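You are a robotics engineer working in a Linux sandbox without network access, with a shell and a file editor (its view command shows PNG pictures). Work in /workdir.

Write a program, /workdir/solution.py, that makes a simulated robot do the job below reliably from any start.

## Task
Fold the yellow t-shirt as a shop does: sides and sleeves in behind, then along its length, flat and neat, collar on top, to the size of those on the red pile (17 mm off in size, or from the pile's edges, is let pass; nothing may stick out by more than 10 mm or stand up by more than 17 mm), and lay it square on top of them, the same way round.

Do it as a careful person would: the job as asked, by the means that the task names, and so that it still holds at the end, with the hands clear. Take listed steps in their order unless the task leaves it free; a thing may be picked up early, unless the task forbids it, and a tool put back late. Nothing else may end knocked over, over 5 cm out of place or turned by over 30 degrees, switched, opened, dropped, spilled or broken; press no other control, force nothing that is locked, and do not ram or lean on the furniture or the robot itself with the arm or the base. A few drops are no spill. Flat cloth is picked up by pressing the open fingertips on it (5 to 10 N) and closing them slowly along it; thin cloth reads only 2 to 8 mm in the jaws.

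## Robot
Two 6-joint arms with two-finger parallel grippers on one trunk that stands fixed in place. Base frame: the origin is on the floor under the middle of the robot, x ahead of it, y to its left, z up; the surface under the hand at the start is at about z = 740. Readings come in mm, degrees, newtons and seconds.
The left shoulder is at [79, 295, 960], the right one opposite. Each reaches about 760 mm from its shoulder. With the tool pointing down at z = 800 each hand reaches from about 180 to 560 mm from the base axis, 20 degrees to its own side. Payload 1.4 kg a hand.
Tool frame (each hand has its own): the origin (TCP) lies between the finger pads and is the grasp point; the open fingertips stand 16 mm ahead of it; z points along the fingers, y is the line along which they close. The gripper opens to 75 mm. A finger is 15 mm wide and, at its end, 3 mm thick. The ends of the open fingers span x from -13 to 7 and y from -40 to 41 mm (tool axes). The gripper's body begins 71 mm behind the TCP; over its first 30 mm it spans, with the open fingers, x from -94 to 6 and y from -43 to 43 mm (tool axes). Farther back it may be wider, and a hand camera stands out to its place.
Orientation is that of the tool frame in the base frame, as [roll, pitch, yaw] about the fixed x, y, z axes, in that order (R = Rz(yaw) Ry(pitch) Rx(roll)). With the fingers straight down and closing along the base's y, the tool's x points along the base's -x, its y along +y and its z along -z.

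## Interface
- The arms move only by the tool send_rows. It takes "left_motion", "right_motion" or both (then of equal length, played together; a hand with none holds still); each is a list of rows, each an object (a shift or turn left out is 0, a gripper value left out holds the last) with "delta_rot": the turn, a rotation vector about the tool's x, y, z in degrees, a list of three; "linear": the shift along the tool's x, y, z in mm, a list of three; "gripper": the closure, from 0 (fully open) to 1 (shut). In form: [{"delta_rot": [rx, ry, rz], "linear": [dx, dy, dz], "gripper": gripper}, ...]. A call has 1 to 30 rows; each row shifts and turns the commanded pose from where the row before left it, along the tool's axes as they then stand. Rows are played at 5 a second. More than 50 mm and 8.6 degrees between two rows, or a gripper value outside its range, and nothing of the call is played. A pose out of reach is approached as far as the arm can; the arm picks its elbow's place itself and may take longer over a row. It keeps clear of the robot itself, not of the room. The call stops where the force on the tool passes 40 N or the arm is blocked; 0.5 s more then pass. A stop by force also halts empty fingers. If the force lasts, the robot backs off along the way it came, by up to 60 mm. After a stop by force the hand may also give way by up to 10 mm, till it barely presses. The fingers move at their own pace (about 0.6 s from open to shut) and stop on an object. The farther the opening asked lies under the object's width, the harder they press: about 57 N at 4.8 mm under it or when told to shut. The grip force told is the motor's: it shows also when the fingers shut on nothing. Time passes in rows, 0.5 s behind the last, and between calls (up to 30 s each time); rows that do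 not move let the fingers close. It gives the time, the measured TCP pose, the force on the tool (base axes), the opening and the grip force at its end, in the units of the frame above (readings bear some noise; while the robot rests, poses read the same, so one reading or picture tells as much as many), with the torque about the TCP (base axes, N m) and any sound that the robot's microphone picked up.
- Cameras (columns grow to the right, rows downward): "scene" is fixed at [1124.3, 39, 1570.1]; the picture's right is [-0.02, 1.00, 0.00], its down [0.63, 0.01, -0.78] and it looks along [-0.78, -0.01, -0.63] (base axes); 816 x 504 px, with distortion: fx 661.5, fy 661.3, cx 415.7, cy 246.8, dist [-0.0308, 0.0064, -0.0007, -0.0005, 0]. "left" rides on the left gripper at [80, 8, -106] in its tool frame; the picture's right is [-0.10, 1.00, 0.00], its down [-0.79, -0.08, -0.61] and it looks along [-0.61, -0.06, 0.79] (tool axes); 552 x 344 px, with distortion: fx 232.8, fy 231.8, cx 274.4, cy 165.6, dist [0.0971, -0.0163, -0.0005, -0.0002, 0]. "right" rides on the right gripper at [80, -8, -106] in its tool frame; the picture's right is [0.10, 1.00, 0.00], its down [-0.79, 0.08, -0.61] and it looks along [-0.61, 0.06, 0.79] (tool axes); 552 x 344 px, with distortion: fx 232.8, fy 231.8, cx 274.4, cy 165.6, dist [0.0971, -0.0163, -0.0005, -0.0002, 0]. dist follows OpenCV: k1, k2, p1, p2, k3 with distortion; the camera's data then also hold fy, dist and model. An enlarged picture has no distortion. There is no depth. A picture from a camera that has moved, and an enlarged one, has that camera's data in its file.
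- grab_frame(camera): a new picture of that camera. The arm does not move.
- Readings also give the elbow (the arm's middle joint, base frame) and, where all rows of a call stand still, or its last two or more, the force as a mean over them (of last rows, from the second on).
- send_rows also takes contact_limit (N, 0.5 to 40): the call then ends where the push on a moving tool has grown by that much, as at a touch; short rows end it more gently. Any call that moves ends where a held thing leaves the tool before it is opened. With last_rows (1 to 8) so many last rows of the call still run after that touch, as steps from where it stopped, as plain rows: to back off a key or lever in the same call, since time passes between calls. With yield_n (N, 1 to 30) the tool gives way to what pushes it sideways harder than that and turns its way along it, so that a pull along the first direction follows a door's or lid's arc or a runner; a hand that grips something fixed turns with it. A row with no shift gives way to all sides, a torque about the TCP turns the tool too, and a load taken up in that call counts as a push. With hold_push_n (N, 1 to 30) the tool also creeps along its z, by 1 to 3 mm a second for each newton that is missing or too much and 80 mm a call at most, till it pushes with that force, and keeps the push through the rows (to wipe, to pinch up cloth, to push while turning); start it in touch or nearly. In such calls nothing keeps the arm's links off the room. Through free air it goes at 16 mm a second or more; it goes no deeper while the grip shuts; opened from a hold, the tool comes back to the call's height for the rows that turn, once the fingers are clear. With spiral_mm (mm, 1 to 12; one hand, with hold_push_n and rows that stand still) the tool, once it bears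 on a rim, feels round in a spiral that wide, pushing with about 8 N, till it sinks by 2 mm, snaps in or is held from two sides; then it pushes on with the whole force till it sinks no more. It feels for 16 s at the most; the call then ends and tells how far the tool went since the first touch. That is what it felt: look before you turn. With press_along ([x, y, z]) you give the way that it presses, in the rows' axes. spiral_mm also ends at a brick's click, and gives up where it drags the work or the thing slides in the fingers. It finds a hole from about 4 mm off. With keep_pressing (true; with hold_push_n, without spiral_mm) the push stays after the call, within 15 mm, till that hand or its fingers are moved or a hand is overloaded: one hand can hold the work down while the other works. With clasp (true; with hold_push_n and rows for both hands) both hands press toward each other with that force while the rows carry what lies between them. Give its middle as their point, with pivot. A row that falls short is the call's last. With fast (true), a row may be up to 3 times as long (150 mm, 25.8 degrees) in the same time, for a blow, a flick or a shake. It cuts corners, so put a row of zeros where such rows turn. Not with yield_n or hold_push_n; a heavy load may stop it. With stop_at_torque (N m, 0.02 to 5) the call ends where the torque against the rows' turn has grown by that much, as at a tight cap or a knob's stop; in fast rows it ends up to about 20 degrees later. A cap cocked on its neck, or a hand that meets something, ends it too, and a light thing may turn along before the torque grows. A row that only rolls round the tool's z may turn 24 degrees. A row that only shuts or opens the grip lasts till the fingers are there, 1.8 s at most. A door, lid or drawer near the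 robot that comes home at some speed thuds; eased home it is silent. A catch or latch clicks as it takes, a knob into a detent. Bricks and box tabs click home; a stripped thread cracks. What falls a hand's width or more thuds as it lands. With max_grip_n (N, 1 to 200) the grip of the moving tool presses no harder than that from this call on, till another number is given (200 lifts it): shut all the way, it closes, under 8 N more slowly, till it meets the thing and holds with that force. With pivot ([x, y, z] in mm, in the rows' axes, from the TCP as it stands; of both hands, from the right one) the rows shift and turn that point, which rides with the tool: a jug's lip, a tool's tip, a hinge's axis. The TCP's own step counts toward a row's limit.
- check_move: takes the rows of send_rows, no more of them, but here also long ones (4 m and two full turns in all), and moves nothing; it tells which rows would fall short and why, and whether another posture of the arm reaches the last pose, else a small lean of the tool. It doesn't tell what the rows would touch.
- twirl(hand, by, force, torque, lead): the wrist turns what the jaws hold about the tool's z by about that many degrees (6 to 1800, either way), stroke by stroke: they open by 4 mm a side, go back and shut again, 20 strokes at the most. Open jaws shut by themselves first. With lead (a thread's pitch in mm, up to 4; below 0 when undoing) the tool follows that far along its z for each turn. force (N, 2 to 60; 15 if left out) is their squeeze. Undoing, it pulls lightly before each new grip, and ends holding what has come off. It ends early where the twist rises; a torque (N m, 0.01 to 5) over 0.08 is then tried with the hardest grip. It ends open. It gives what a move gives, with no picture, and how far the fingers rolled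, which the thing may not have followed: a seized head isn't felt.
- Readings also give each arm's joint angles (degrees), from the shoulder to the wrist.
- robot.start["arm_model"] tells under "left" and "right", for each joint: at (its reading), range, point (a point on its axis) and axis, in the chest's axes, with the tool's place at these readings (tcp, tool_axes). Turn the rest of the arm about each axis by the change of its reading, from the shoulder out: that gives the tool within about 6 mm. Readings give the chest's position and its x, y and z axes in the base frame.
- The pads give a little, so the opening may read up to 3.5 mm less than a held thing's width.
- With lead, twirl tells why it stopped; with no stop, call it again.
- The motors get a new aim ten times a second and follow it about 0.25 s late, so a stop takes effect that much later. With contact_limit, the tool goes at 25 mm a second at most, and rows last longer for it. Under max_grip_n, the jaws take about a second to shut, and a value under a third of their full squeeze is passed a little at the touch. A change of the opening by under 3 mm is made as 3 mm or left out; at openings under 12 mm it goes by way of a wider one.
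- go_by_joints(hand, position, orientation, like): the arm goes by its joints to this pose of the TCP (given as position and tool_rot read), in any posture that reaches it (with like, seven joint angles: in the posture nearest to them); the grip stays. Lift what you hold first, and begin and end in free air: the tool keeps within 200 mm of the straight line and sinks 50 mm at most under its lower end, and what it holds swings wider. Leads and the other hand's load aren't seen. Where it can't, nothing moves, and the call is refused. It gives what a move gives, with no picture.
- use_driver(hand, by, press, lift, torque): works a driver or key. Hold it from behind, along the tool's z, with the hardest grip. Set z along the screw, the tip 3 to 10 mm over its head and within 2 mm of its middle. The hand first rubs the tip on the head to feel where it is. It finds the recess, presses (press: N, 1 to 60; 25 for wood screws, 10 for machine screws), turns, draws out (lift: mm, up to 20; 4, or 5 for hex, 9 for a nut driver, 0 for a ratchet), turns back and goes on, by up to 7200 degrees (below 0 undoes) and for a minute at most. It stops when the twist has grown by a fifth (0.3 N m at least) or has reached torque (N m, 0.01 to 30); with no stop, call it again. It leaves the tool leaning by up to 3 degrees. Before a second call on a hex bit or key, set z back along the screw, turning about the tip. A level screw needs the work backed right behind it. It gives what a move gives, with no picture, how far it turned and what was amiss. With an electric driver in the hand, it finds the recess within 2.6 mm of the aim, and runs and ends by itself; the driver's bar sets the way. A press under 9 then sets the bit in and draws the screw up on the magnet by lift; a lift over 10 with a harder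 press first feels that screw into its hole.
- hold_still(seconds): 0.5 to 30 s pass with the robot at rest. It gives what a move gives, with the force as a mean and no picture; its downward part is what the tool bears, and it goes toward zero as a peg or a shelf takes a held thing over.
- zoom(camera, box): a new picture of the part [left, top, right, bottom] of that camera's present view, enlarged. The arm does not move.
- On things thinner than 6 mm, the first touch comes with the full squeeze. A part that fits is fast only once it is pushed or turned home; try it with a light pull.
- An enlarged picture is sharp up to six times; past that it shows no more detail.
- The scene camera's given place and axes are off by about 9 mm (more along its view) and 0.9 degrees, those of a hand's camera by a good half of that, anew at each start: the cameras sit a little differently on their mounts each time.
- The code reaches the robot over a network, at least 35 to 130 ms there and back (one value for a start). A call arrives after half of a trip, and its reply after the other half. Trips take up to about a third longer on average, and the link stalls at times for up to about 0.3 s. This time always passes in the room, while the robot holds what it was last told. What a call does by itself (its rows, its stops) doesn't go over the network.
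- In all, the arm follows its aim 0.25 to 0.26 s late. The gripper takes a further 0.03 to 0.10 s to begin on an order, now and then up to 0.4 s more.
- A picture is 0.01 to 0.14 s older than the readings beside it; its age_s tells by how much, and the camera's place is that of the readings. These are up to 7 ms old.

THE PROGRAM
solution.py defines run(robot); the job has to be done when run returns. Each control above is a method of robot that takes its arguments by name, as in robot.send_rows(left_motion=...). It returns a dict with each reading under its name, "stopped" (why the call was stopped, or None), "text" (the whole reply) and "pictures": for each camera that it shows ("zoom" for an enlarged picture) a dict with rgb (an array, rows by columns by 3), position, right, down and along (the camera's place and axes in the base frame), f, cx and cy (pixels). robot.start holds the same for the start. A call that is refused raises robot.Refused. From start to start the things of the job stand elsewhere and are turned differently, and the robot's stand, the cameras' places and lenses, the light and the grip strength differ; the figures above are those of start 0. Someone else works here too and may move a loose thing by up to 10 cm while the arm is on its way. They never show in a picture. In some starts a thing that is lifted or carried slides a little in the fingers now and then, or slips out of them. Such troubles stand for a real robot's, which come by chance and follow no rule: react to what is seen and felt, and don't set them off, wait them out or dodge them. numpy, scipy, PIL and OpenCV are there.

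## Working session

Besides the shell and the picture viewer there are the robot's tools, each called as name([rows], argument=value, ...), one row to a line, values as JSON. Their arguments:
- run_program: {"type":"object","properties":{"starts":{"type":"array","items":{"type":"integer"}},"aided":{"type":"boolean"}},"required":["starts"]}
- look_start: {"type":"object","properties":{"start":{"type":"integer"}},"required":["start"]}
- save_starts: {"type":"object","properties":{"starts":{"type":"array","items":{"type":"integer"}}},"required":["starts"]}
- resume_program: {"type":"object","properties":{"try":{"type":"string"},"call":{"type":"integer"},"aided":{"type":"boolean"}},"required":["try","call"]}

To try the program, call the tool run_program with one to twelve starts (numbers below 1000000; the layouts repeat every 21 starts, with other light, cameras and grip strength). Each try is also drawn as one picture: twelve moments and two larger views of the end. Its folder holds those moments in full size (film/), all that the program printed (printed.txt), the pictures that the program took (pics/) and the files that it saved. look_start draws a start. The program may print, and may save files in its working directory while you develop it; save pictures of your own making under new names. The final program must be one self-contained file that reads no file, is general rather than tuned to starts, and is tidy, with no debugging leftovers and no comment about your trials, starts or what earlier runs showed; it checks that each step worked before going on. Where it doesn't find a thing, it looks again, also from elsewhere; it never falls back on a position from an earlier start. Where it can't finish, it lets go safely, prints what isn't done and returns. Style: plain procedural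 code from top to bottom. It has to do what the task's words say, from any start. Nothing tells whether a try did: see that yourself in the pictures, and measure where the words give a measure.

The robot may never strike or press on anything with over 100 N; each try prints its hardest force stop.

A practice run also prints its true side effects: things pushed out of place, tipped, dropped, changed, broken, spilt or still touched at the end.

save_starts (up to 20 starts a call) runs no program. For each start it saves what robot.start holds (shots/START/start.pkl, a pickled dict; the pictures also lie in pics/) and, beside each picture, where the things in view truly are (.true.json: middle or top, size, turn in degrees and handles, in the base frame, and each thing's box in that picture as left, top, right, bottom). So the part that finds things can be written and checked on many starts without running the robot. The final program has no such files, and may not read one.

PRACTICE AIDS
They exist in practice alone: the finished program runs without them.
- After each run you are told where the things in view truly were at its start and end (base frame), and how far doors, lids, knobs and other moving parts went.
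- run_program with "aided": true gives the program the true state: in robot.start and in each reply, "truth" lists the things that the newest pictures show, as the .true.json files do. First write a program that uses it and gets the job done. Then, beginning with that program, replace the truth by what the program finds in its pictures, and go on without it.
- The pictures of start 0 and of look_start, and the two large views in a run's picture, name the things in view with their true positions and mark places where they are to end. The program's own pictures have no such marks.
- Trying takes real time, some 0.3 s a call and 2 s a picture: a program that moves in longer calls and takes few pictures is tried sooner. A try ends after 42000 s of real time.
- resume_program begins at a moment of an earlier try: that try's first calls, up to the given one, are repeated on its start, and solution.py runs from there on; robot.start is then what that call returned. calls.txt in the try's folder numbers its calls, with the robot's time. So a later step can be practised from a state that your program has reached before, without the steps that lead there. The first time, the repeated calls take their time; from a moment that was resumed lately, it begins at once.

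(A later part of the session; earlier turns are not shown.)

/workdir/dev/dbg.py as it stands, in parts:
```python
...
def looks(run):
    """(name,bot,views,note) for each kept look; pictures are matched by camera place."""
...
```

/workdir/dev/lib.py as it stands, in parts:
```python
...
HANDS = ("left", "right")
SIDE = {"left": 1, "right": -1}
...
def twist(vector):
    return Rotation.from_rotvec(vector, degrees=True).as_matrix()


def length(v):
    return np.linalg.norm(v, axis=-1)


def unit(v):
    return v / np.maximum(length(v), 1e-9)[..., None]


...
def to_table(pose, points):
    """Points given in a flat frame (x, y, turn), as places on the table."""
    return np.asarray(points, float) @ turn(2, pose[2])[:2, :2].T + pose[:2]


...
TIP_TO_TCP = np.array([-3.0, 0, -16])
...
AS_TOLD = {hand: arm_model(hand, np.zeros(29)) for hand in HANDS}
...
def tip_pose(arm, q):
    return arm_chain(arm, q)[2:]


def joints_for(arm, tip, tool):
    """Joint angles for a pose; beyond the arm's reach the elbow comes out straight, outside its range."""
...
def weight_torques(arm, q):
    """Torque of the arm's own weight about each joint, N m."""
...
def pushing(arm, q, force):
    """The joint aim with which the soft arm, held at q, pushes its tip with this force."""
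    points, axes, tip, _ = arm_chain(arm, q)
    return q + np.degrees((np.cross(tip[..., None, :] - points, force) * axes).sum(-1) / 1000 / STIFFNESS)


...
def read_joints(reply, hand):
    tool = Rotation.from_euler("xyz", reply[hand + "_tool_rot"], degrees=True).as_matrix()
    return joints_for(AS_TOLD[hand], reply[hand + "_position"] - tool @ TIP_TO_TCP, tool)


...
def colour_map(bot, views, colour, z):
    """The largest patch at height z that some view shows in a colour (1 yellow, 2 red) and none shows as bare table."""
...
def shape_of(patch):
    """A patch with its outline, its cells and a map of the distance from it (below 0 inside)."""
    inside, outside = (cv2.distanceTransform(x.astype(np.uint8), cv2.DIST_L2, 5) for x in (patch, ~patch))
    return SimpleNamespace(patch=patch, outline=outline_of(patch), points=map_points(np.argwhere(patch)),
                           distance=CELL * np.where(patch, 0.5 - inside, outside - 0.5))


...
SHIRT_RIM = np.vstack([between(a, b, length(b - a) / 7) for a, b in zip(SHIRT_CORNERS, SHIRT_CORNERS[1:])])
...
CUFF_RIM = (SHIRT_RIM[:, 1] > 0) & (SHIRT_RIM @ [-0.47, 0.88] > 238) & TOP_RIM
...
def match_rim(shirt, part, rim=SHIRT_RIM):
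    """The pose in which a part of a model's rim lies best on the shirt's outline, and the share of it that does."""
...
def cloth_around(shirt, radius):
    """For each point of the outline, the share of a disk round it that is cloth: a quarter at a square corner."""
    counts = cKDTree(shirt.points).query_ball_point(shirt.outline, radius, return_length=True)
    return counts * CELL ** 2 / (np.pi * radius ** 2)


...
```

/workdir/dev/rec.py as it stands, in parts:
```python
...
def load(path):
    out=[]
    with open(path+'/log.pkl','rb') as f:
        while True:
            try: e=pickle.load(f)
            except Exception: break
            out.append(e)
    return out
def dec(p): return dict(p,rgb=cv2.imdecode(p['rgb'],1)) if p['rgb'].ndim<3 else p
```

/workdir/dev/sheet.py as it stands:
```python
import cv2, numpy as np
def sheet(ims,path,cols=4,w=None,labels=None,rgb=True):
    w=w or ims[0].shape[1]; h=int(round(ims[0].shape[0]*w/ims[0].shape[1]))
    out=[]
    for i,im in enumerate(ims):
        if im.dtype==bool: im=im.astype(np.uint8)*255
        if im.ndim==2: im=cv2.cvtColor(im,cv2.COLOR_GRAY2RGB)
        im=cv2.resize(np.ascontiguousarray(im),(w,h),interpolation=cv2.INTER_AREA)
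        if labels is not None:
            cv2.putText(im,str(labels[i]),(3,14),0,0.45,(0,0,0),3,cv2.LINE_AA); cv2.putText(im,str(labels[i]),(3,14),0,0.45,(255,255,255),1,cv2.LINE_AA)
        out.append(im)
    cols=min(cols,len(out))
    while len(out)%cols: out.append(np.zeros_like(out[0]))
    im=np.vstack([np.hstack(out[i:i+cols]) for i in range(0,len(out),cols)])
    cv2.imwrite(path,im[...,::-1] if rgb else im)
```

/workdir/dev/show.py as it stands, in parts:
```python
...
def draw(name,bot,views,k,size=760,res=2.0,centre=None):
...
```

View /workdir/view/b.png

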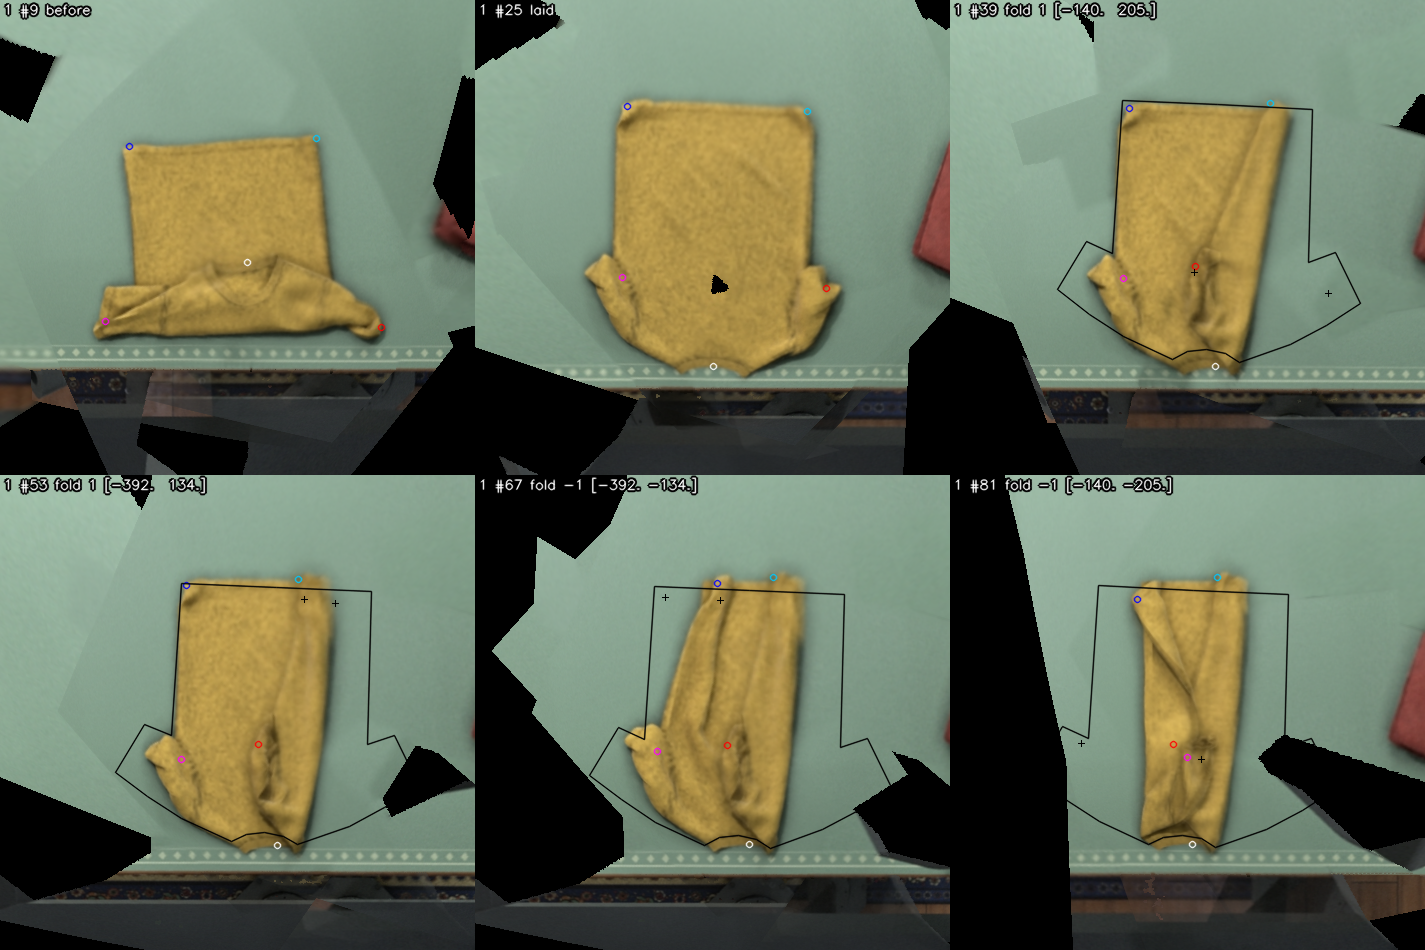

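View /workdir/view/a.png

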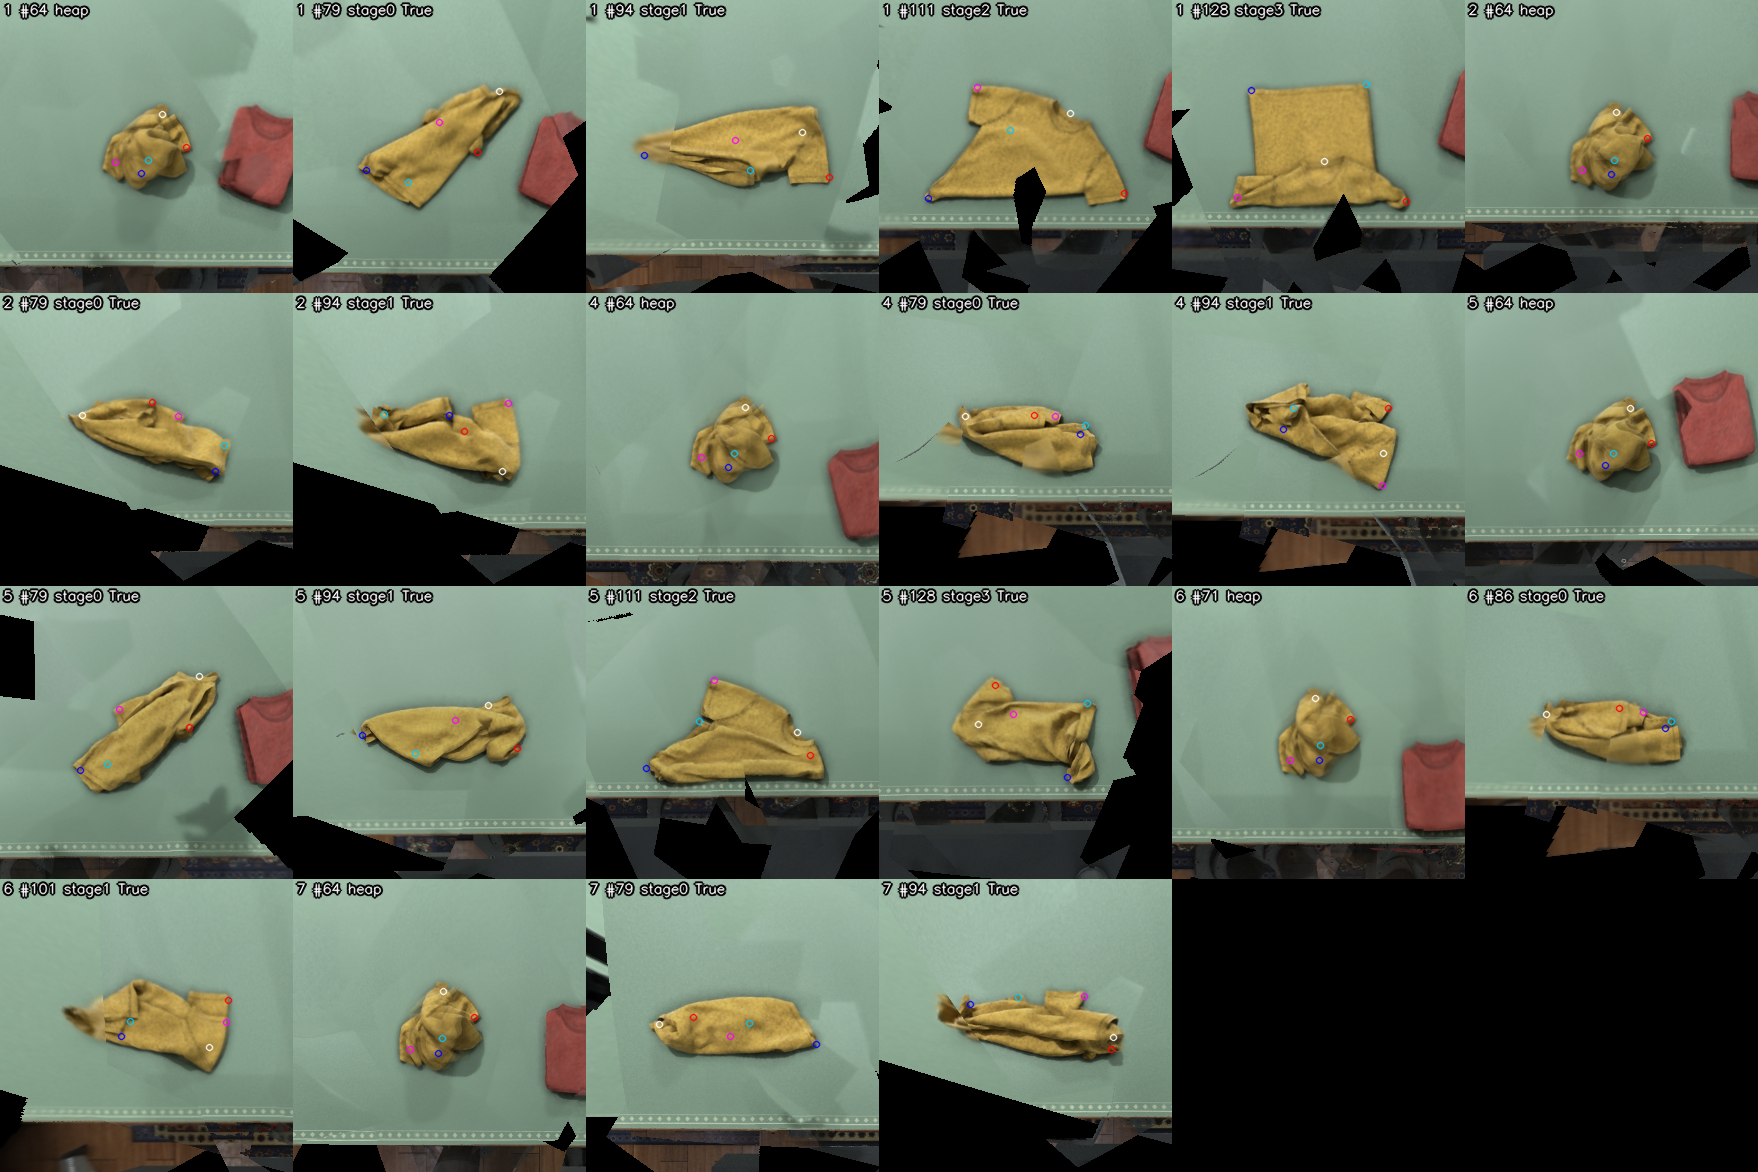

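View /workdir/start0/pics/000_scene.png

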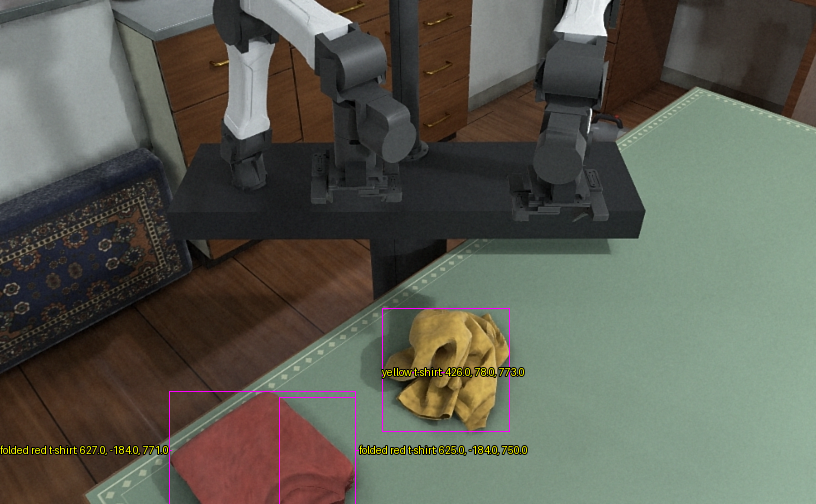

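```bash
cd /workdir; grep -h LOOK runs/009_start1/printed.txt runs/008_start1/printed.txt runs/007_start1/printed.txt | cut -c1-520; sed -n 1,30p runs/009_start1/printed.txt | cut -c1-220; dev/py -c "
import pickle
lay=pickle.load(open('/workdir/dev/layouts.pkl','rb'))
import numpy as np
for s in range(21):
    l=lay[s]; print(s,np.round(l['table']),[(t['centre'][:2],t['yaw']+90) for t in l['red'][:1]],l['yellow'])
"
```

```text
LOOK before area 105428 {'name': 'yellow t-shirt', 'centre': [373.0, 57.0, 746.0], 'corners': [[261.0, -176.0, 745.0], [574.0, -71.0, 752.0], [558.0, 237.0, 746.0], [253.0, 276.0, 744.0]], 'top_z': 767.0, 'own_corners': [[560.0, 228.0, 742.0], [574.0, -71.0, 752.0], [271.0, -175.0, 745.0], [280.0, 266.0, 745.0]], 'lies_open': 0.7, 'neck': [375.0, 39.0, 746.0]}
LOOK laid area 137420 {'name': 'yellow t-shirt', 'centre': [437.0, 61.0, 745.0], 'corners': [[646.0, -88.0, 745.0], [654.0, 208.0, 749.0], [285.0, 204.0, 745.0], [277.0, -96.0, 759.0]], 'top_z': 776.0, 'own_corners': [[654.0, 200.0, 742.0], [646.0, -88.0, 745.0], [364.0, -119.0, 741.0], [381.0, 208.0, 741.0]], 'lies_open': 0.9, 'neck': [239.0, 62.0, 742.0]}
LOOK fold 1 [-140.  205.] area 101200 {'name': 'yellow t-shirt', 'centre': [441.0, 93.0, 747.0], 'corners': [[650.0, -58.0, 756.0], [654.0, 204.0, 751.0], [307.0, 221.0, 750.0], [227.0, 32.0, 752.0]], 'top_z': 777.0, 'own_corners': [[654.0, 198.0, 742.0], [661.0, -27.0, 751.0], [400.0, 92.0, 764.0], [381.0, 208.0, 741.0]], 'lies_open': 0.67, 'neck': [240.0, 60.0, 742.0]}
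LOOK fold 1 [-392.  134.] area 100376 {'name': 'yellow t-shirt', 'centre': [449.0, 91.0, 747.0], 'corners': [[660.0, -23.0, 762.0], [662.0, 204.0, 751.0], [298.0, 209.0, 745.0], [239.0, 16.0, 742.0]], 'top_z': 776.0, 'own_corners': [[662.0, 200.0, 742.0], [671.0, 21.0, 764.0], [408.0, 86.0, 762.0], [384.0, 208.0, 741.0]], 'lies_open': 0.67, 'neck': [246.0, 55.0, 742.0]}
LOOK fold -1 [-392. -134.] area 85480 {'name': 'yellow t-shirt', 'centre': [457.0, 89.0, 749.0], 'corners': [[670.0, -23.0, 755.0], [671.0, 133.0, 753.0], [316.0, 210.0, 748.0], [241.0, 21.0, 748.0]], 'top_z': 776.0, 'own_corners': [[671.0, 108.0, 752.0], [680.0, 19.0, 764.0], [411.0, 92.0, 762.0], [401.0, 204.0, 742.0]], 'lies_open': 0.57, 'neck': [253.0, 57.0, 742.0]}
LOOK fold -1 [-140. -205.] area 63792 {'name': 'yellow t-shirt', 'centre': [454.0, 66.0, 751.0], 'corners': [[247.0, 20.0, 742.0], [670.0, -24.0, 755.0], [670.0, 141.0, 749.0], [263.0, 139.0, 746.0]], 'top_z': 789.0, 'own_corners': [[645.0, 147.0, 742.0], [680.0, 19.0, 763.0], [412.0, 90.0, 763.0], [391.0, 67.0, 773.0]], 'lies_open': 0.43, 'neck': [253.0, 59.0, 742.0]}
LOOK before area 100136 {'name': 'yellow t-shirt', 'centre': [390.0, 48.0, 746.0], 'corners': [[487.0, -121.0, 742.0], [571.0, 184.0, 753.0], [288.0, 309.0, 753.0], [286.0, -212.0, 746.0]], 'top_z': 760.0, 'own_corners': [[282.0, 301.0, 754.0], [459.0, 86.0, 742.0], [297.0, -209.0, 741.0], [573.0, 173.0, 743.0]], 'lies_open': 0.67, 'neck': [503.0, -69.0, 742.0]}
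LOOK laid area 116944 {'name': 'yellow t-shirt', 'centre': [420.0, 57.0, 747.0], 'corners': [[308.0, -126.0, 747.0], [633.0, -84.0, 742.0], [620.0, 228.0, 742.0], [295.0, 212.0, 746.0]], 'top_z': 788.0, 'own_corners': [[620.0, 228.0, 742.0], [631.0, -72.0, 742.0], [362.0, -148.0, 753.0], [369.0, 213.0, 741.0]], 'lies_open': 0.76, 'neck': [328.0, 51.0, 746.0]}
LOOK fold 1 [-140.  205.] area 100068 {'name': 'yellow t-shirt', 'centre': [422.0, 77.0, 749.0], 'corners': [[284.0, -14.0, 762.0], [631.0, -84.0, 744.0], [620.0, 228.0, 742.0], [302.0, 220.0, 743.0]], 'top_z': 788.0, 'own_corners': [[620.0, 228.0, 742.0], [630.0, -73.0, 742.0], [362.0, 95.0, 763.0], [369.0, 213.0, 741.0]], 'lies_open': 0.66, 'neck': [328.0, 51.0, 746.0]}
LOOK fold 1 [-392.  134.] area 90628 {'name': 'yellow t-shirt', 'centre': [424.0, 80.0, 750.0], 'corners': [[286.0, -17.0, 762.0], [644.0, 14.0, 751.0], [619.0, 230.0, 742.0], [303.0, 219.0, 743.0]], 'top_z': 787.0, 'own_corners': [[619.0, 230.0, 742.0], [620.0, 14.0, 753.0], [364.0, 94.0, 763.0], [370.0, 212.0, 741.0]], 'lies_open': 0.6, 'neck': [330.0, 50.0, 746.0]}
LOOK fold -1 [-392. -134.] area 78632 {'name': 'yellow t-shirt', 'centre': [427.0, 77.0, 751.0], 'corners': [[644.0, 21.0, 751.0], [637.0, 146.0, 744.0], [315.0, 219.0, 744.0], [288.0, -16.0, 762.0]], 'top_z': 786.0, 'own_corners': [[630.0, 127.0, 753.0], [620.0, 20.0, 754.0], [365.0, 95.0, 763.0], [381.0, 210.0, 741.0]], 'lies_open': 0.52, 'neck': [331.0, 51.0, 746.0]}
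LOOK fold -1 [-140. -205.] area 61400 {'name': 'yellow t-shirt', 'centre': [429.0, 53.0, 753.0], 'corners': [[288.0, -16.0, 762.0], [644.0, 21.0, 751.0], [636.0, 152.0, 752.0], [280.0, 101.0, 747.0]], 'top_z': 789.0, 'own_corners': [[624.0, 111.0, 760.0], [620.0, 20.0, 754.0], [367.0, 92.0, 761.0], [378.0, 65.0, 774.0]], 'lies_open': 0.42, 'neck': [331.0, 50.0, 746.0]}
LOOK heap area 31116 {'name': 'yellow t-shirt', 'centre': [508.0, -76.0, 773.0], 'corners': [[512.0, -186.0, 748.0], [627.0, -104.0, 742.0], [458.0, 42.0, 746.0], [408.0, -40.0, 741.0]], 'top_z': 857.0, 'own_corners': [[446.0, -58.0, 741.0], [480.0, -75.0, 741.0], [513.0, -173.0, 741.0], [475.0, 11.0, 741.0]], 'lies_open': 0.22, 'neck': [599.0, -112.0, 741.0]}
LOOK stage0 True area 59448 {'name': 'yellow t-shirt', 'centre': [560.0, -72.0, 756.0], 'corners': [[655.0, -262.0, 746.0], [695.0, -169.0, 749.0], [480.0, 158.0, 749.0], [377.0, 1.0, 751.0]], 'top_z': 789.0, 'own_corners': [[472.0, 137.0, 753.0], [440.0, 28.0, 741.0], [520.0, -152.0, 755.0], [597.0, -53.0, 741.0]], 'lies_open': 0.4, 'neck': [677.0, -210.0, 742.0]}
LOOK stage1 True area 71260 {'name': 'yellow t-shirt', 'centre': [482.0, 321.0, 751.0], 'corners': [[394.0, 105.0, 749.0], [587.0, 148.0, 753.0], [486.0, 592.0, 752.0], [464.0, 582.0, 758.0]], 'top_z': 790.0, 'own_corners': [[464.0, 582.0, 758.0], [424.0, 307.0, 787.0], [408.0, 102.0, 741.0], [504.0, 345.0, 741.0]], 'lies_open': 0.48, 'neck': [523.0, 172.0, 742.0]}
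LOOK stage2 True area 100512 {'name': 'yellow t-shirt', 'centre': [390.0, 48.0, 746.0], 'corners': [[487.0, -121.0, 742.0], [571.0, 184.0, 753.0], [288.0, 309.0, 753.0], [286.0, -212.0, 746.0]], 'top_z': 760.0, 'own_corners': [[282.0, 301.0, 754.0], [459.0, 86.0, 742.0], [297.0, -209.0, 741.0], [573.0, 173.0, 743.0]], 'lies_open': 0.67, 'neck': [503.0, -69.0, 742.0]}
LOOK stage3 True area 105708 {'name': 'yellow t-shirt', 'centre': [373.0, 57.0, 746.0], 'corners': [[261.0, -176.0, 745.0], [574.0, -71.0, 752.0], [558.0, 237.0, 746.0], [253.0, 276.0, 744.0]], 'top_z': 767.0, 'own_corners': [[560.0, 228.0, 742.0], [574.0, -71.0, 752.0], [271.0, -175.0, 745.0], [280.0, 266.0, 745.0]], 'lies_open': 0.7, 'neck': [375.0, 39.0, 746.0]}
wall start 20:02:27
variant 1 dict_keys(['stopped', 'text', 'time_s', 'left_position', 'left_tool_rot', 'left_force', 'left_ft_torque', 'left_gripper_width', 'left_grip_force', 'left_joint angles', 'left_elbow', 'right_position', 'right_too
  #1 go_by_joints t=134.6 real=2/2 L [333.3, 177.7, 1179.1] F[-1.0, 0.0, -0.1] w74.7 R [321.5, -182.0, 1157.1] F[0.0, 0.8, 1.5] w75.0 
  #2 go_by_joints t=135.4 real=1/3 L [333.3, 177.7, 1179.0] F[0.4, -0.6, 0.6] w74.7 R [320.9, -182.6, 1156.3] F[-0.7, -0.4, -0.4] w75.0 
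  #3 send_rows t=138.4 real=5/9 L [332.8, 179.7, 1179.5] F[0.1, -0.8, 0.6] w74.7 R [250.3, -84.8, 1124.6] F[-2.6, 0.2, -2.9] w75.0 
  #7 send_rows t=142.8 real=7/19 L [456.2, 101.8, 1074.8] F[-5.9, 0.2, -3.1] w74.7 R [379.2, -139.3, 1127.5] F[-1.1, -1.3, -1.2] w75.0 
LOOK before area 105428 {'name': 'yellow t-shirt', 'centre': [373.0, 57.0, 746.0], 'corners': [[261.0, -176.0, 745.0], [574.0, -71.0, 752.0], [558.0, 237.0, 746.0], [253.0, 276.0, 744.0]], 'top_z': 767.0, 'own_corners': 
MOVE strain 1.3783258581936164 {'right': (array([559.9, -54.7, 742.5]), array([630. , -87.5, 752.1])), 'left': (array([542.6, 221.2, 741.4]), array([630. , 207.5, 752.1]))}
  #10 send_rows t=146.0 real=5/27 L [538.8, 226.5, 889.8] F[-5.1, 1.1, -2.3] w35.7 R [540.7, -67.0, 897.4] F[7.1, 2.0, 1.9] w36.0 
  #11 send_rows t=149.3 real=46/72 L [533.0, 220.7, 757.1] F[-3.4, 0.0, 7.9] w3.7 R [552.4, -51.3, 762.1] F[-1.5, -1.2, 6.8] w3.4 
  got right [552.5 -55.5 739.2]
  got left [531.4 221.2 739.8]
  #14 send_rows t=155.5 real=87/165 L [623.3, 202.9, 765.0] F[-8.5, 1.6, 0.1] w3.5 R [623.8, -80.0, 775.7] F[-9.3, -3.6, -0.2] w3.2 
  laid right [627.3 -83.  750.9]
  laid left [626.9 204.  751.8]
  #18 send_rows t=157.5 real=20/195 L [605.8, 211.1, 928.8] F[-1.0, -0.4, -1.4] w35.5 R [584.8, -98.4, 945.8] F[6.4, 2.3, 2.1] w36.2 
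  carried True
  #19 send_rows t=160.8 real=6/201 L [377.3, 223.3, 1156.2] F[0.7, -0.2, 0.3] w74.6 R [474.4, -169.6, 1223.1] F[-4.7, -2.7, -6.8] w75.0 
  #23 send_rows t=165.1 real=8/213 L [462.4, 179.5, 1216.8] F[3.8, -2.7, 4.8] w74.6 R [258.9, -69.6, 1097.8] F[0.5, -0.6, -0.5] w75.0 
LOOK laid area 137420 {'name': 'yellow t-shirt', 'centre': [437.0, 61.0, 745.0], 'corners': [[646.0, -88.0, 745.0], [654.0, 208.0, 749.0], [285.0, 204.0, 745.0], [277.0, -96.0, 759.0]], 'top_z': 776.0, 'own_corners': [[6
flat [249.4  76.  177.4] 0.5698014986441158
MOVE strain 0.4240894183037342 {'right': (array([ 358. , -120. ,  741.4]), array([390.4,  94.6, 756.1]))}
  #26 send_rows t=168.6 real=9/224 L [191.4, 494.7, 1082.1] F[2.9, 1.8, 3.4] w35.5 R [358.0, -114.3, 892.2] F[-0.1, -0.6, 1.1] w36.0 
  #27 send_rows t=176.4 real=174/399 L [190.8, 494.4, 1081.2] F[0.8, 0.7, 1.0] w35.5 R [357.8, -110.4, 761.0] F[0.3, 0.8, 7.2] w3.4 
  got right [ 357.3 -117.1  741.8]
  #29 send_rows t=178.9 real=82/484 L [190.8, 494.4, 1081.2] F[0.2, 0.4, 0.7] w35.5 R [388.5, 97.8, 780.9] F[-2.1, -3.8, 0.6] w3.4 
  laid right [390.1  91.4 756.3]
  #32 send_rows t=180.8 real=57/551 L [190.7, 494.4, 1081.2] F[-0.2, 0.0, 0.7] w35.5 R [389.8, 97.7, 938.3] F[-5.7, -7.0, -3.0] w36.5 
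  carried True
  #33 send_rows t=184.0 real=8/559 L [333.0, 179.0, 1179.1] F[0.9, -1.2, 2.8] w74.6 R [392.1, -224.1, 1164.6] F[3.2, -2.7, 3.8] w75.0 
0 [  45.  945.  957. -157.  765.] [([627.0, -184.0], 44.0)] [426.0, 78.0, 773.0]
1 [  -0.  989. 1166. -205.  560.] [([493.0, -376.0], -19.0)] [508.0, -76.0, 773.0]
2 [  -0.  988. 1310. -207.  414.] [([426.0, -261.0], -2.0)] [394.0, 143.0, 772.0]
3 [ -45. 1038. 1372. -256.  362.] [([268.0, -499.0], -41.0)] [465.0, -296.0, 772.0]
4 [  -0. 1041. 1268. -255.  461.] [([441.0, -298.0], 14.0)] [561.0, 57.0, 773.0]
5 [   0.  989. 1014. -206.  714.] [([522.0, -508.0], 10.0)] [461.0, -253.0, 773.0]
6 [  -0. 1043. 1267. -257.  463.] [([405.0, -262.0], 3.0)] [535.0, 56.0, 772.0]
7 [  -0.  988. 1217. -206.  513.] [([459.0, -360.0], -2.0)] [507.0, 12.0, 772.0]
8 [  -0. 1035. 1266. -255.  462.] [([506.0, -257.0], 19.0)] [484.0, 98.0, 772.0]
9 [  -0.  988. 1164. -205.  561.] [([436.0, -361.0], 23.0)] [505.0, -5.0, 773.0]
10 [  -0.  988. 1212. -206.  512.] [([399.0, -309.0], 14.0)] [513.0, -39.0, 772.0]
11 [  45.  996. 1011. -209.  712.] [] [414.0, 140.0, 773.0]
12 [  -0.  989. 1166. -207.  560.] [([466.0, -403.0], 9.0)] [482.0, -128.0, 772.0]
13 [ -45. 1039. 1265. -258.  467.] [([116.0, -514.0], -56.0)] [377.0, -372.0, 773.0]
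14 [  45. 1091. 1200. -306.  515.] [([614.0, 161.0], 50.0)] [329.0, 418.0, 772.0]
15 [  -0. 1041. 1317. -257.  411.] [([548.0, -281.0], -4.0)] [546.0, 124.0, 773.0]
16 [  45. 1040. 1205. -256.  513.] [([543.0, 71.0], 34.0)] [333.0, 381.0, 772.0]
17 [  45. 1045. 1158. -256.  567.] [([646.0, 93.0], 60.0)] [367.0, 345.0, 773.0]
18 [  -0. 1041. 1064. -257.  661.] [([469.0, -453.0], 32.0)] [433.0, -186.0, 772.0]
19 [ -45. 1040. 1279. -257.  463.] [([209.0, -594.0], -67.0)] [371.0, -346.0, 773.0]
20 [   0. 1092. 1013. -306.  716.] [([469.0, -533.0], 9.0)] [606.0, -170.0, 773.0]
```

```bash
cd /workdir/dev; cat > t_fric.py <<'E'
from dbg import *
import glob,os
rows=[];pin=[]
for r in sorted(glob.glob('/workdir/runs/00[6789]_*')):
    L=[e for e in load(r) if not e[1].startswith('note')]
    if not L or 'left_position' not in L[0][3]: continue
    cur={}
    for h in HANDS:
        d=L[0][3]; cur[h]=[np.array(d[h+'_position'],float),Rotation.from_euler('xyz',d[h+'_tool_rot'],degrees=True).as_matrix()]
    for n,name,k,d in L[1:]:
        if name=='go_by_joints':
            cur[k['hand']]=[np.array(k['position']),Rotation.from_euler('xyz',k['orientation'],degrees=True).as_matrix()]
        if name!='send_rows': continue
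        for h in HANDS:
            m=k.get(h+'_motion')
            if not m: continue
            Q=[]
            for row in m:
                p,R=cur[h]; cur[h]=[p+R@row['linear'],R@twist(row['delta_rot'])]; p,R=cur[h]
                Q.append(joints_for(AS_TOLD[h],p-R@TIP_TO_TCP,R))
            if d['stopped'] or 'out of reach' in d['text']: cur[h]=[np.full(3,np.nan),np.eye(3)]; continue
            Q=np.array(Q); q=read_joints(d,h)
            if np.isnan(Q).any() or len(Q)<4: continue
            tip=tip_pose(AS_TOLD[h],Q[-1])[0]
            if any(x.get('gripper')==1 for x in m):
                q0=Q[-1]
                for _ in range(5): q0=Q[-1]-(pushing(AS_TOLD[h],q0,[0,0,-7.45])-q0)
                t0,R0=tip_pose(AS_TOLD[h],q0); t=tip_pose(AS_TOLD[h],q)[0]; u=unit(t0[:2]-AS_TOLD[h].root[:2]); e=t-t0
                pin.append([length(t0[:2]-AS_TOLD[h].root[:2]),np.degrees(np.arcsin(R0[:2,2]@u)),e[:2]@u,SIDE[h]*(e[1]*u[0]-e[0]*u[1]),e[2],d[h+'_gripper_width'],*(q-q0)])
            elif tip[2]>830: rows.append(np.r_[q-Q[-1],Q[-1]-Q[-3],weight_torques(AS_TOLD[h],q)])
R=np.array(rows); np.set_printoptions(precision=2)
for j in range(6):
    ok=(np.abs(R[:,6+j])>1.5)&(np.abs(R[:,j])<5); s=np.sign(R[ok,6+j]); A=np.c_[np.ones(ok.sum()),s,R[ok,12+j],s*np.abs(R[ok,12+j])]
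    c=np.linalg.lstsq(A,R[ok,j],rcond=None)[0]; print(j,ok.sum(),c,'sd',R[ok,j].std().round(2),(R[ok,j]-A@c).std().round(2))
P=np.array(pin); P=P[P[:,0].argsort()]; np.set_printoptions(precision=1); print(len(P)); print(P[::2])
E
./py t_fric.py
```

```text
0 1108 [-0.01 -0.11  0.    0.  ] sd 0.39 0.37
1 1004 [ 0.05 -0.22 -0.01  0.01] sd 0.66 0.64
2 1127 [-0.39  0.37  0.07 -0.11] sd 1.05 1.03
3 978 [-0.11  0.01  0.16 -0.23] sd 0.78 0.75
4 1043 [-0.   -0.29  0.09  0.24] sd 0.38 0.28
5 1033 [-0.04 -0.2   0.42 -0.23] sd 0.39 0.34
54
[[231.   -4.6   3.2  -3.8   3.5   3.6   0.   -0.8  -0.3   0.5  -1.   -0.2]
 [279.2  -2.2   2.9  -0.8   2.7   2.7   0.1  -0.5  -0.1   0.   -0.3   0.1]
 [297.8   6.9  -0.1   0.4   3.3   4.7  -0.2  -0.5  -0.3   0.9  -0.2  -0.3]
 [308.7   8.2   4.3   5.8   1.5   4.1  -0.   -0.1  -0.3  -0.4   1.8  -0.1]
 [353.8   6.    3.7  -5.8   1.5   4.2   0.2  -0.1  -0.3  -0.3  -1.3   0.6]
 [356.7  11.8  -3.   -2.3  -0.4   3.4   0.1   0.2  -0.2   0.8  -0.4   0.1]
 [373.9  11.1  -8.9  -1.1  -1.9   3.   -0.    0.2   0.2   1.5  -0.3   0.4]
 [390.4   7.5 -11.6   2.1  -1.8   3.7   0.1   0.1   0.2   2.    0.8  -0.4]
 [430.5   4.5   1.9  -1.5   2.1   2.5   0.1  -0.5   0.4  -0.5  -0.2   0.1]
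 [451.3   5.6   4.9  -2.2   8.5   3.5   0.1  -0.8  -0.6   0.5  -0.5   0.1]
 [467.1   7.1  -3.6  -4.7   5.4   4.8   0.1  -0.4  -0.6   2.   -1.1   0.3]
 [470.2  11.1  -3.8   2.5  -0.1   4.   -0.1   0.2  -0.4   1.2   0.5  -0.2]
 [485.4   4.7  -7.3  -2.3  -0.4   3.7  -0.    0.1   0.1   1.5  -0.8   0.1]
 [494.4   6.1  -4.5  -5.8   4.5   2.7   0.2  -0.6   0.1   1.2  -1.1   0.6]
 [504.9   6.7  17.8   4.8  12.9   7.2  -0.2  -1.1  -0.7  -2.    0.8  -0.4]
 [512.3   9.6  -0.3   1.6  -0.5   2.9  -0.1   0.    0.1  -0.    0.1   0. ]
 [528.9  15.6  13.1  -4.9  14.9   5.2   0.3  -1.6  -0.   -1.6  -0.8   0.3]
 [535.1  15.4  22.5   7.8  16.2   3.5  -0.2  -0.9  -1.5  -2.3   1.5  -0.4]
 [559.4  17.   -4.9   1.7   2.3   5.7  -0.2  -0.3  -0.1   1.5   0.1  -0.1]
 [561.5  21.2  -1.1   4.9   6.    6.   -0.   -0.6  -0.3   1.1   1.3  -0.4]
 [566.2  17.6   0.6  -2.5   2.    2.7   0.2  -0.2   0.    0.   -0.1   0.1]
 [568.4  19.4   0.9  -0.5   2.3   2.7   0.   -0.3   0.   -0.    0.    0. ]
 [588.5  27.2  21.3  -6.4  21.5   2.8   0.3  -1.2  -1.   -2.6  -0.4   0.5]
 [594.3  31.4  -2.4  -6.   -1.7   3.8   0.2   0.3  -0.5   1.   -1.1   0.5]
 [623.9  34.3  -5.4  -3.3  -2.1   4.    0.1   0.   -0.1   1.4  -0.6   0.3]
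 [637.   36.6  -6.7  -4.2  -2.4   4.    0.   -0.1   0.1   1.5  -1.1   0.3]
 [642.8  38.3  -3.1   2.8  -1.1   3.4  -0.   -0.   -0.1   0.9   0.8  -0.2]]
```

```bash
cd /workdir/dev; cat t_match.py; cat > t_cuff.py <<'E'
from dbg import *
from show import draw
from t_match import reshape
import glob,os
ims=[];lab=[]
for r in sorted(glob.glob('/workdir/runs/007_*')):
    name,bot,views,k=looks(os.path.basename(r))[0]
    for z in (8,):
        s=shape_of(colour_map(bot,views,1,bot.table_z+z))
        pose,share=match_rim(s,CUFF_RIM)
        k=dict(k,outline=s.outline,lines=[s.outline,to_table(pose,SHIRT_RIM[CUFF_RIM])],marks=[s.outline[cloth_around(s,40).argmin()]])
        ims.append(draw(name,bot,views,k,340,0.85)); lab.append(f'{r[-2:]} {share:.2f} {cloth_around(s,40).min():.2f}')
sheet(ims,'/workdir/view/a.png',4,labels=lab)
E
./py t_cuff.py
```

```text
from dbg import *
from show import draw
import glob,os
def reshape(bot,views,z=3):
    s=shape_of(colour_map(bot,views,1,bot.table_z+z)); s.views=views; return s
if __name__=='__main__':
    ims=[];lab=[]
    for r in sys.argv[1:]:
        for name,bot,views,k in looks(r)[1:]:
            s=reshape(bot,views); t=time.time()
            res=[match_rim(s,p) for p in (TOP_RIM,YOKE_RIM,HEM_RIM)]
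            k['lines']=[to_table(res[0][0],SHIRT_CORNERS)]; k['marks']=to_table(res[2][0],[[-410,152],[-410,-152]])
            print(r,name,[round(x[1],2) for x in res],round(time.time()-t,2))
            ims.append(draw(name,bot,views,k,700,2.4)); lab.append(f"{r[9:]} {name[:6]} "+' '.join('%.2f'%x[1] for x in res))
    sheet(ims,'/workdir/view/a.png',6,labels=lab)
```

View /workdir/view/a.png

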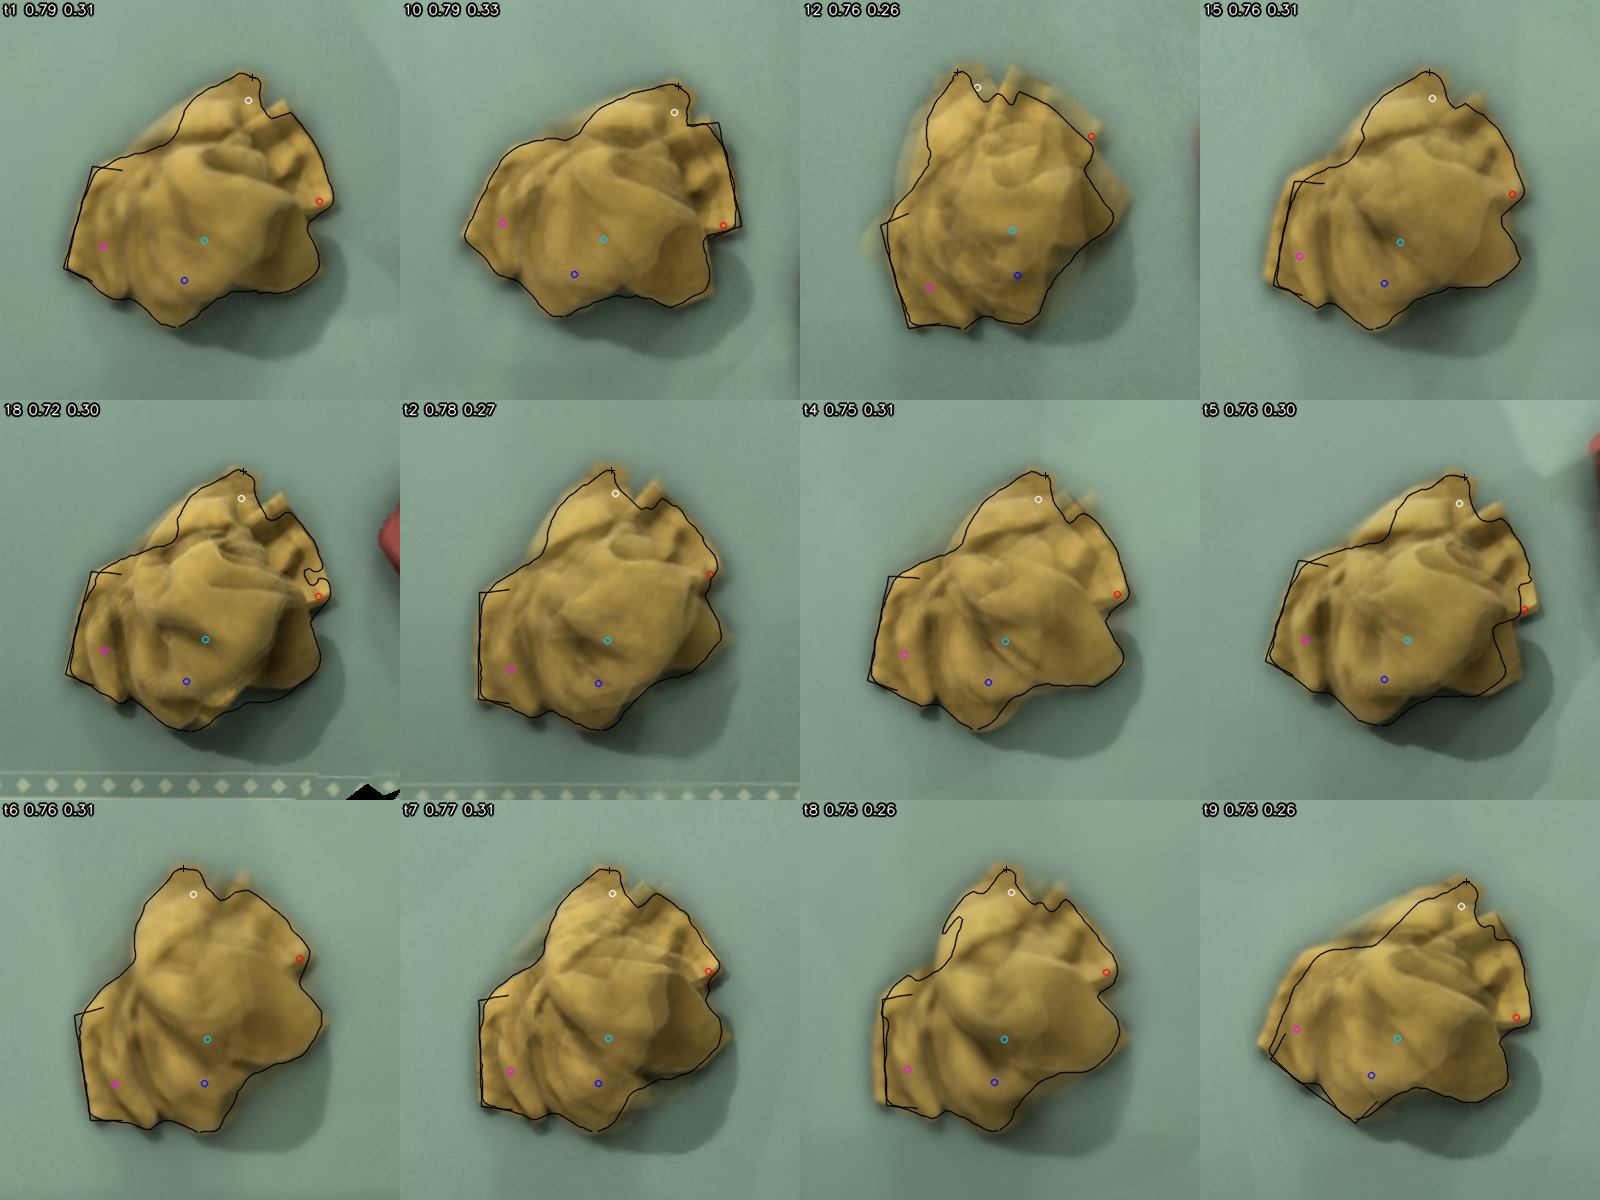

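```bash
cd /workdir/dev; cat > t_close.py <<'E'
from dbg import *
r=sys.argv[1]; ns=list(map(int,sys.argv[2:]))
ims=[];lab=[]
for n,name,k,d in load('/workdir/runs/'+r):
    if n in ns:
        for c,p in d.get('pictures',{}).items():
            im=dec(p)['rgb']
            if c in HANDS: im=cv2.resize(im[40:260,130:420],None,fx=2,fy=2,interpolation=cv2.INTER_CUBIC)
            else: im=cv2.resize(im[250:470,300:590],None,fx=2,fy=2,interpolation=cv2.INTER_CUBIC)
            ims.append(im); lab.append(f'{n} {c}')
sheet(ims,'/workdir/view/a.png',3,labels=lab)
E
grep -n grab ../runs/009_start1/calls.txt | head -60 | cut -c1-60 | paste -sd' '; ./py t_close.py 009_start1 12 13 16 17 28 31 34 20 76 77 73
```

```text
2:2 2.3 s grab_frame 3:3 2.4 s grab_frame 5:5 3.9 s grab_frame 6:6 4.0 s grab_frame 8:8 5.4 s grab_frame 9:9 5.5 s grab_frame 11:11 7.0 s grab_frame 12:12 7.1 s grab_frame 14:14 9.4 s grab_frame 15:15 9.5 s grab_frame 17:17 11.7 s grab_frame 18:18 11.8 s grab_frame 20:20 13.4 s grab_frame 21:21 13.5 s grab_frame 23:23 15.0 s grab_frame 24:24 15.1 s grab_frame 26:26 17.4 s grab_frame 27:27 17.5 s grab_frame 29:29 19.8 s grab_frame 30:30 19.9 s grab_frame 32:32 22.6 s grab_frame 33:33 22.7 s grab_frame 35:35 25.0 s grab_frame 36:36 25.1 s grab_frame 38:38 27.4 s grab_frame 39:39 27.5 s grab_frame 40:40 27.6 s grab_frame 42:42 30.4 s grab_frame 43:43 30.5 s grab_frame 45:45 34.4 s grab_frame 46:46 34.5 s grab_frame 47:47 34.6 s grab_frame 49:49 39.2 s grab_frame 50:50 39.3 s grab_frame 52:52 41.0 s grab_frame 53:53 41.3 s grab_frame 55:55 43.0 s grab_frame 56:56 43.1 s grab_frame 57:57 43.2 s grab_frame 59:59 47.5 s grab_frame 60:60 47.6 s grab_frame 62:62 51.3 s grab_frame 63:63 51.5 s grab_frame 64:64 51.6 s grab_frame 67:67 58.4 s grab_frame 69:69 62.1 s grab_frame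 71:71 66.0 s grab_frame 74:74 70.1 s grab_frame 75:75 70.2 s grab_frame 77:77 73.8 s grab_frame 78:78 73.9 s grab_frame 79:79 74.0 s grab_frame 82:82 79.5 s grab_frame 84:84 82.1 s grab_frame 86:86 86.0 s grab_frame 89:89 91.0 s grab_frame 90:90 91.1 s grab_frame 92:92 94.2 s grab_frame 93:93 94.3 s grab_frame 94:94 94.4 s grab_frame
```

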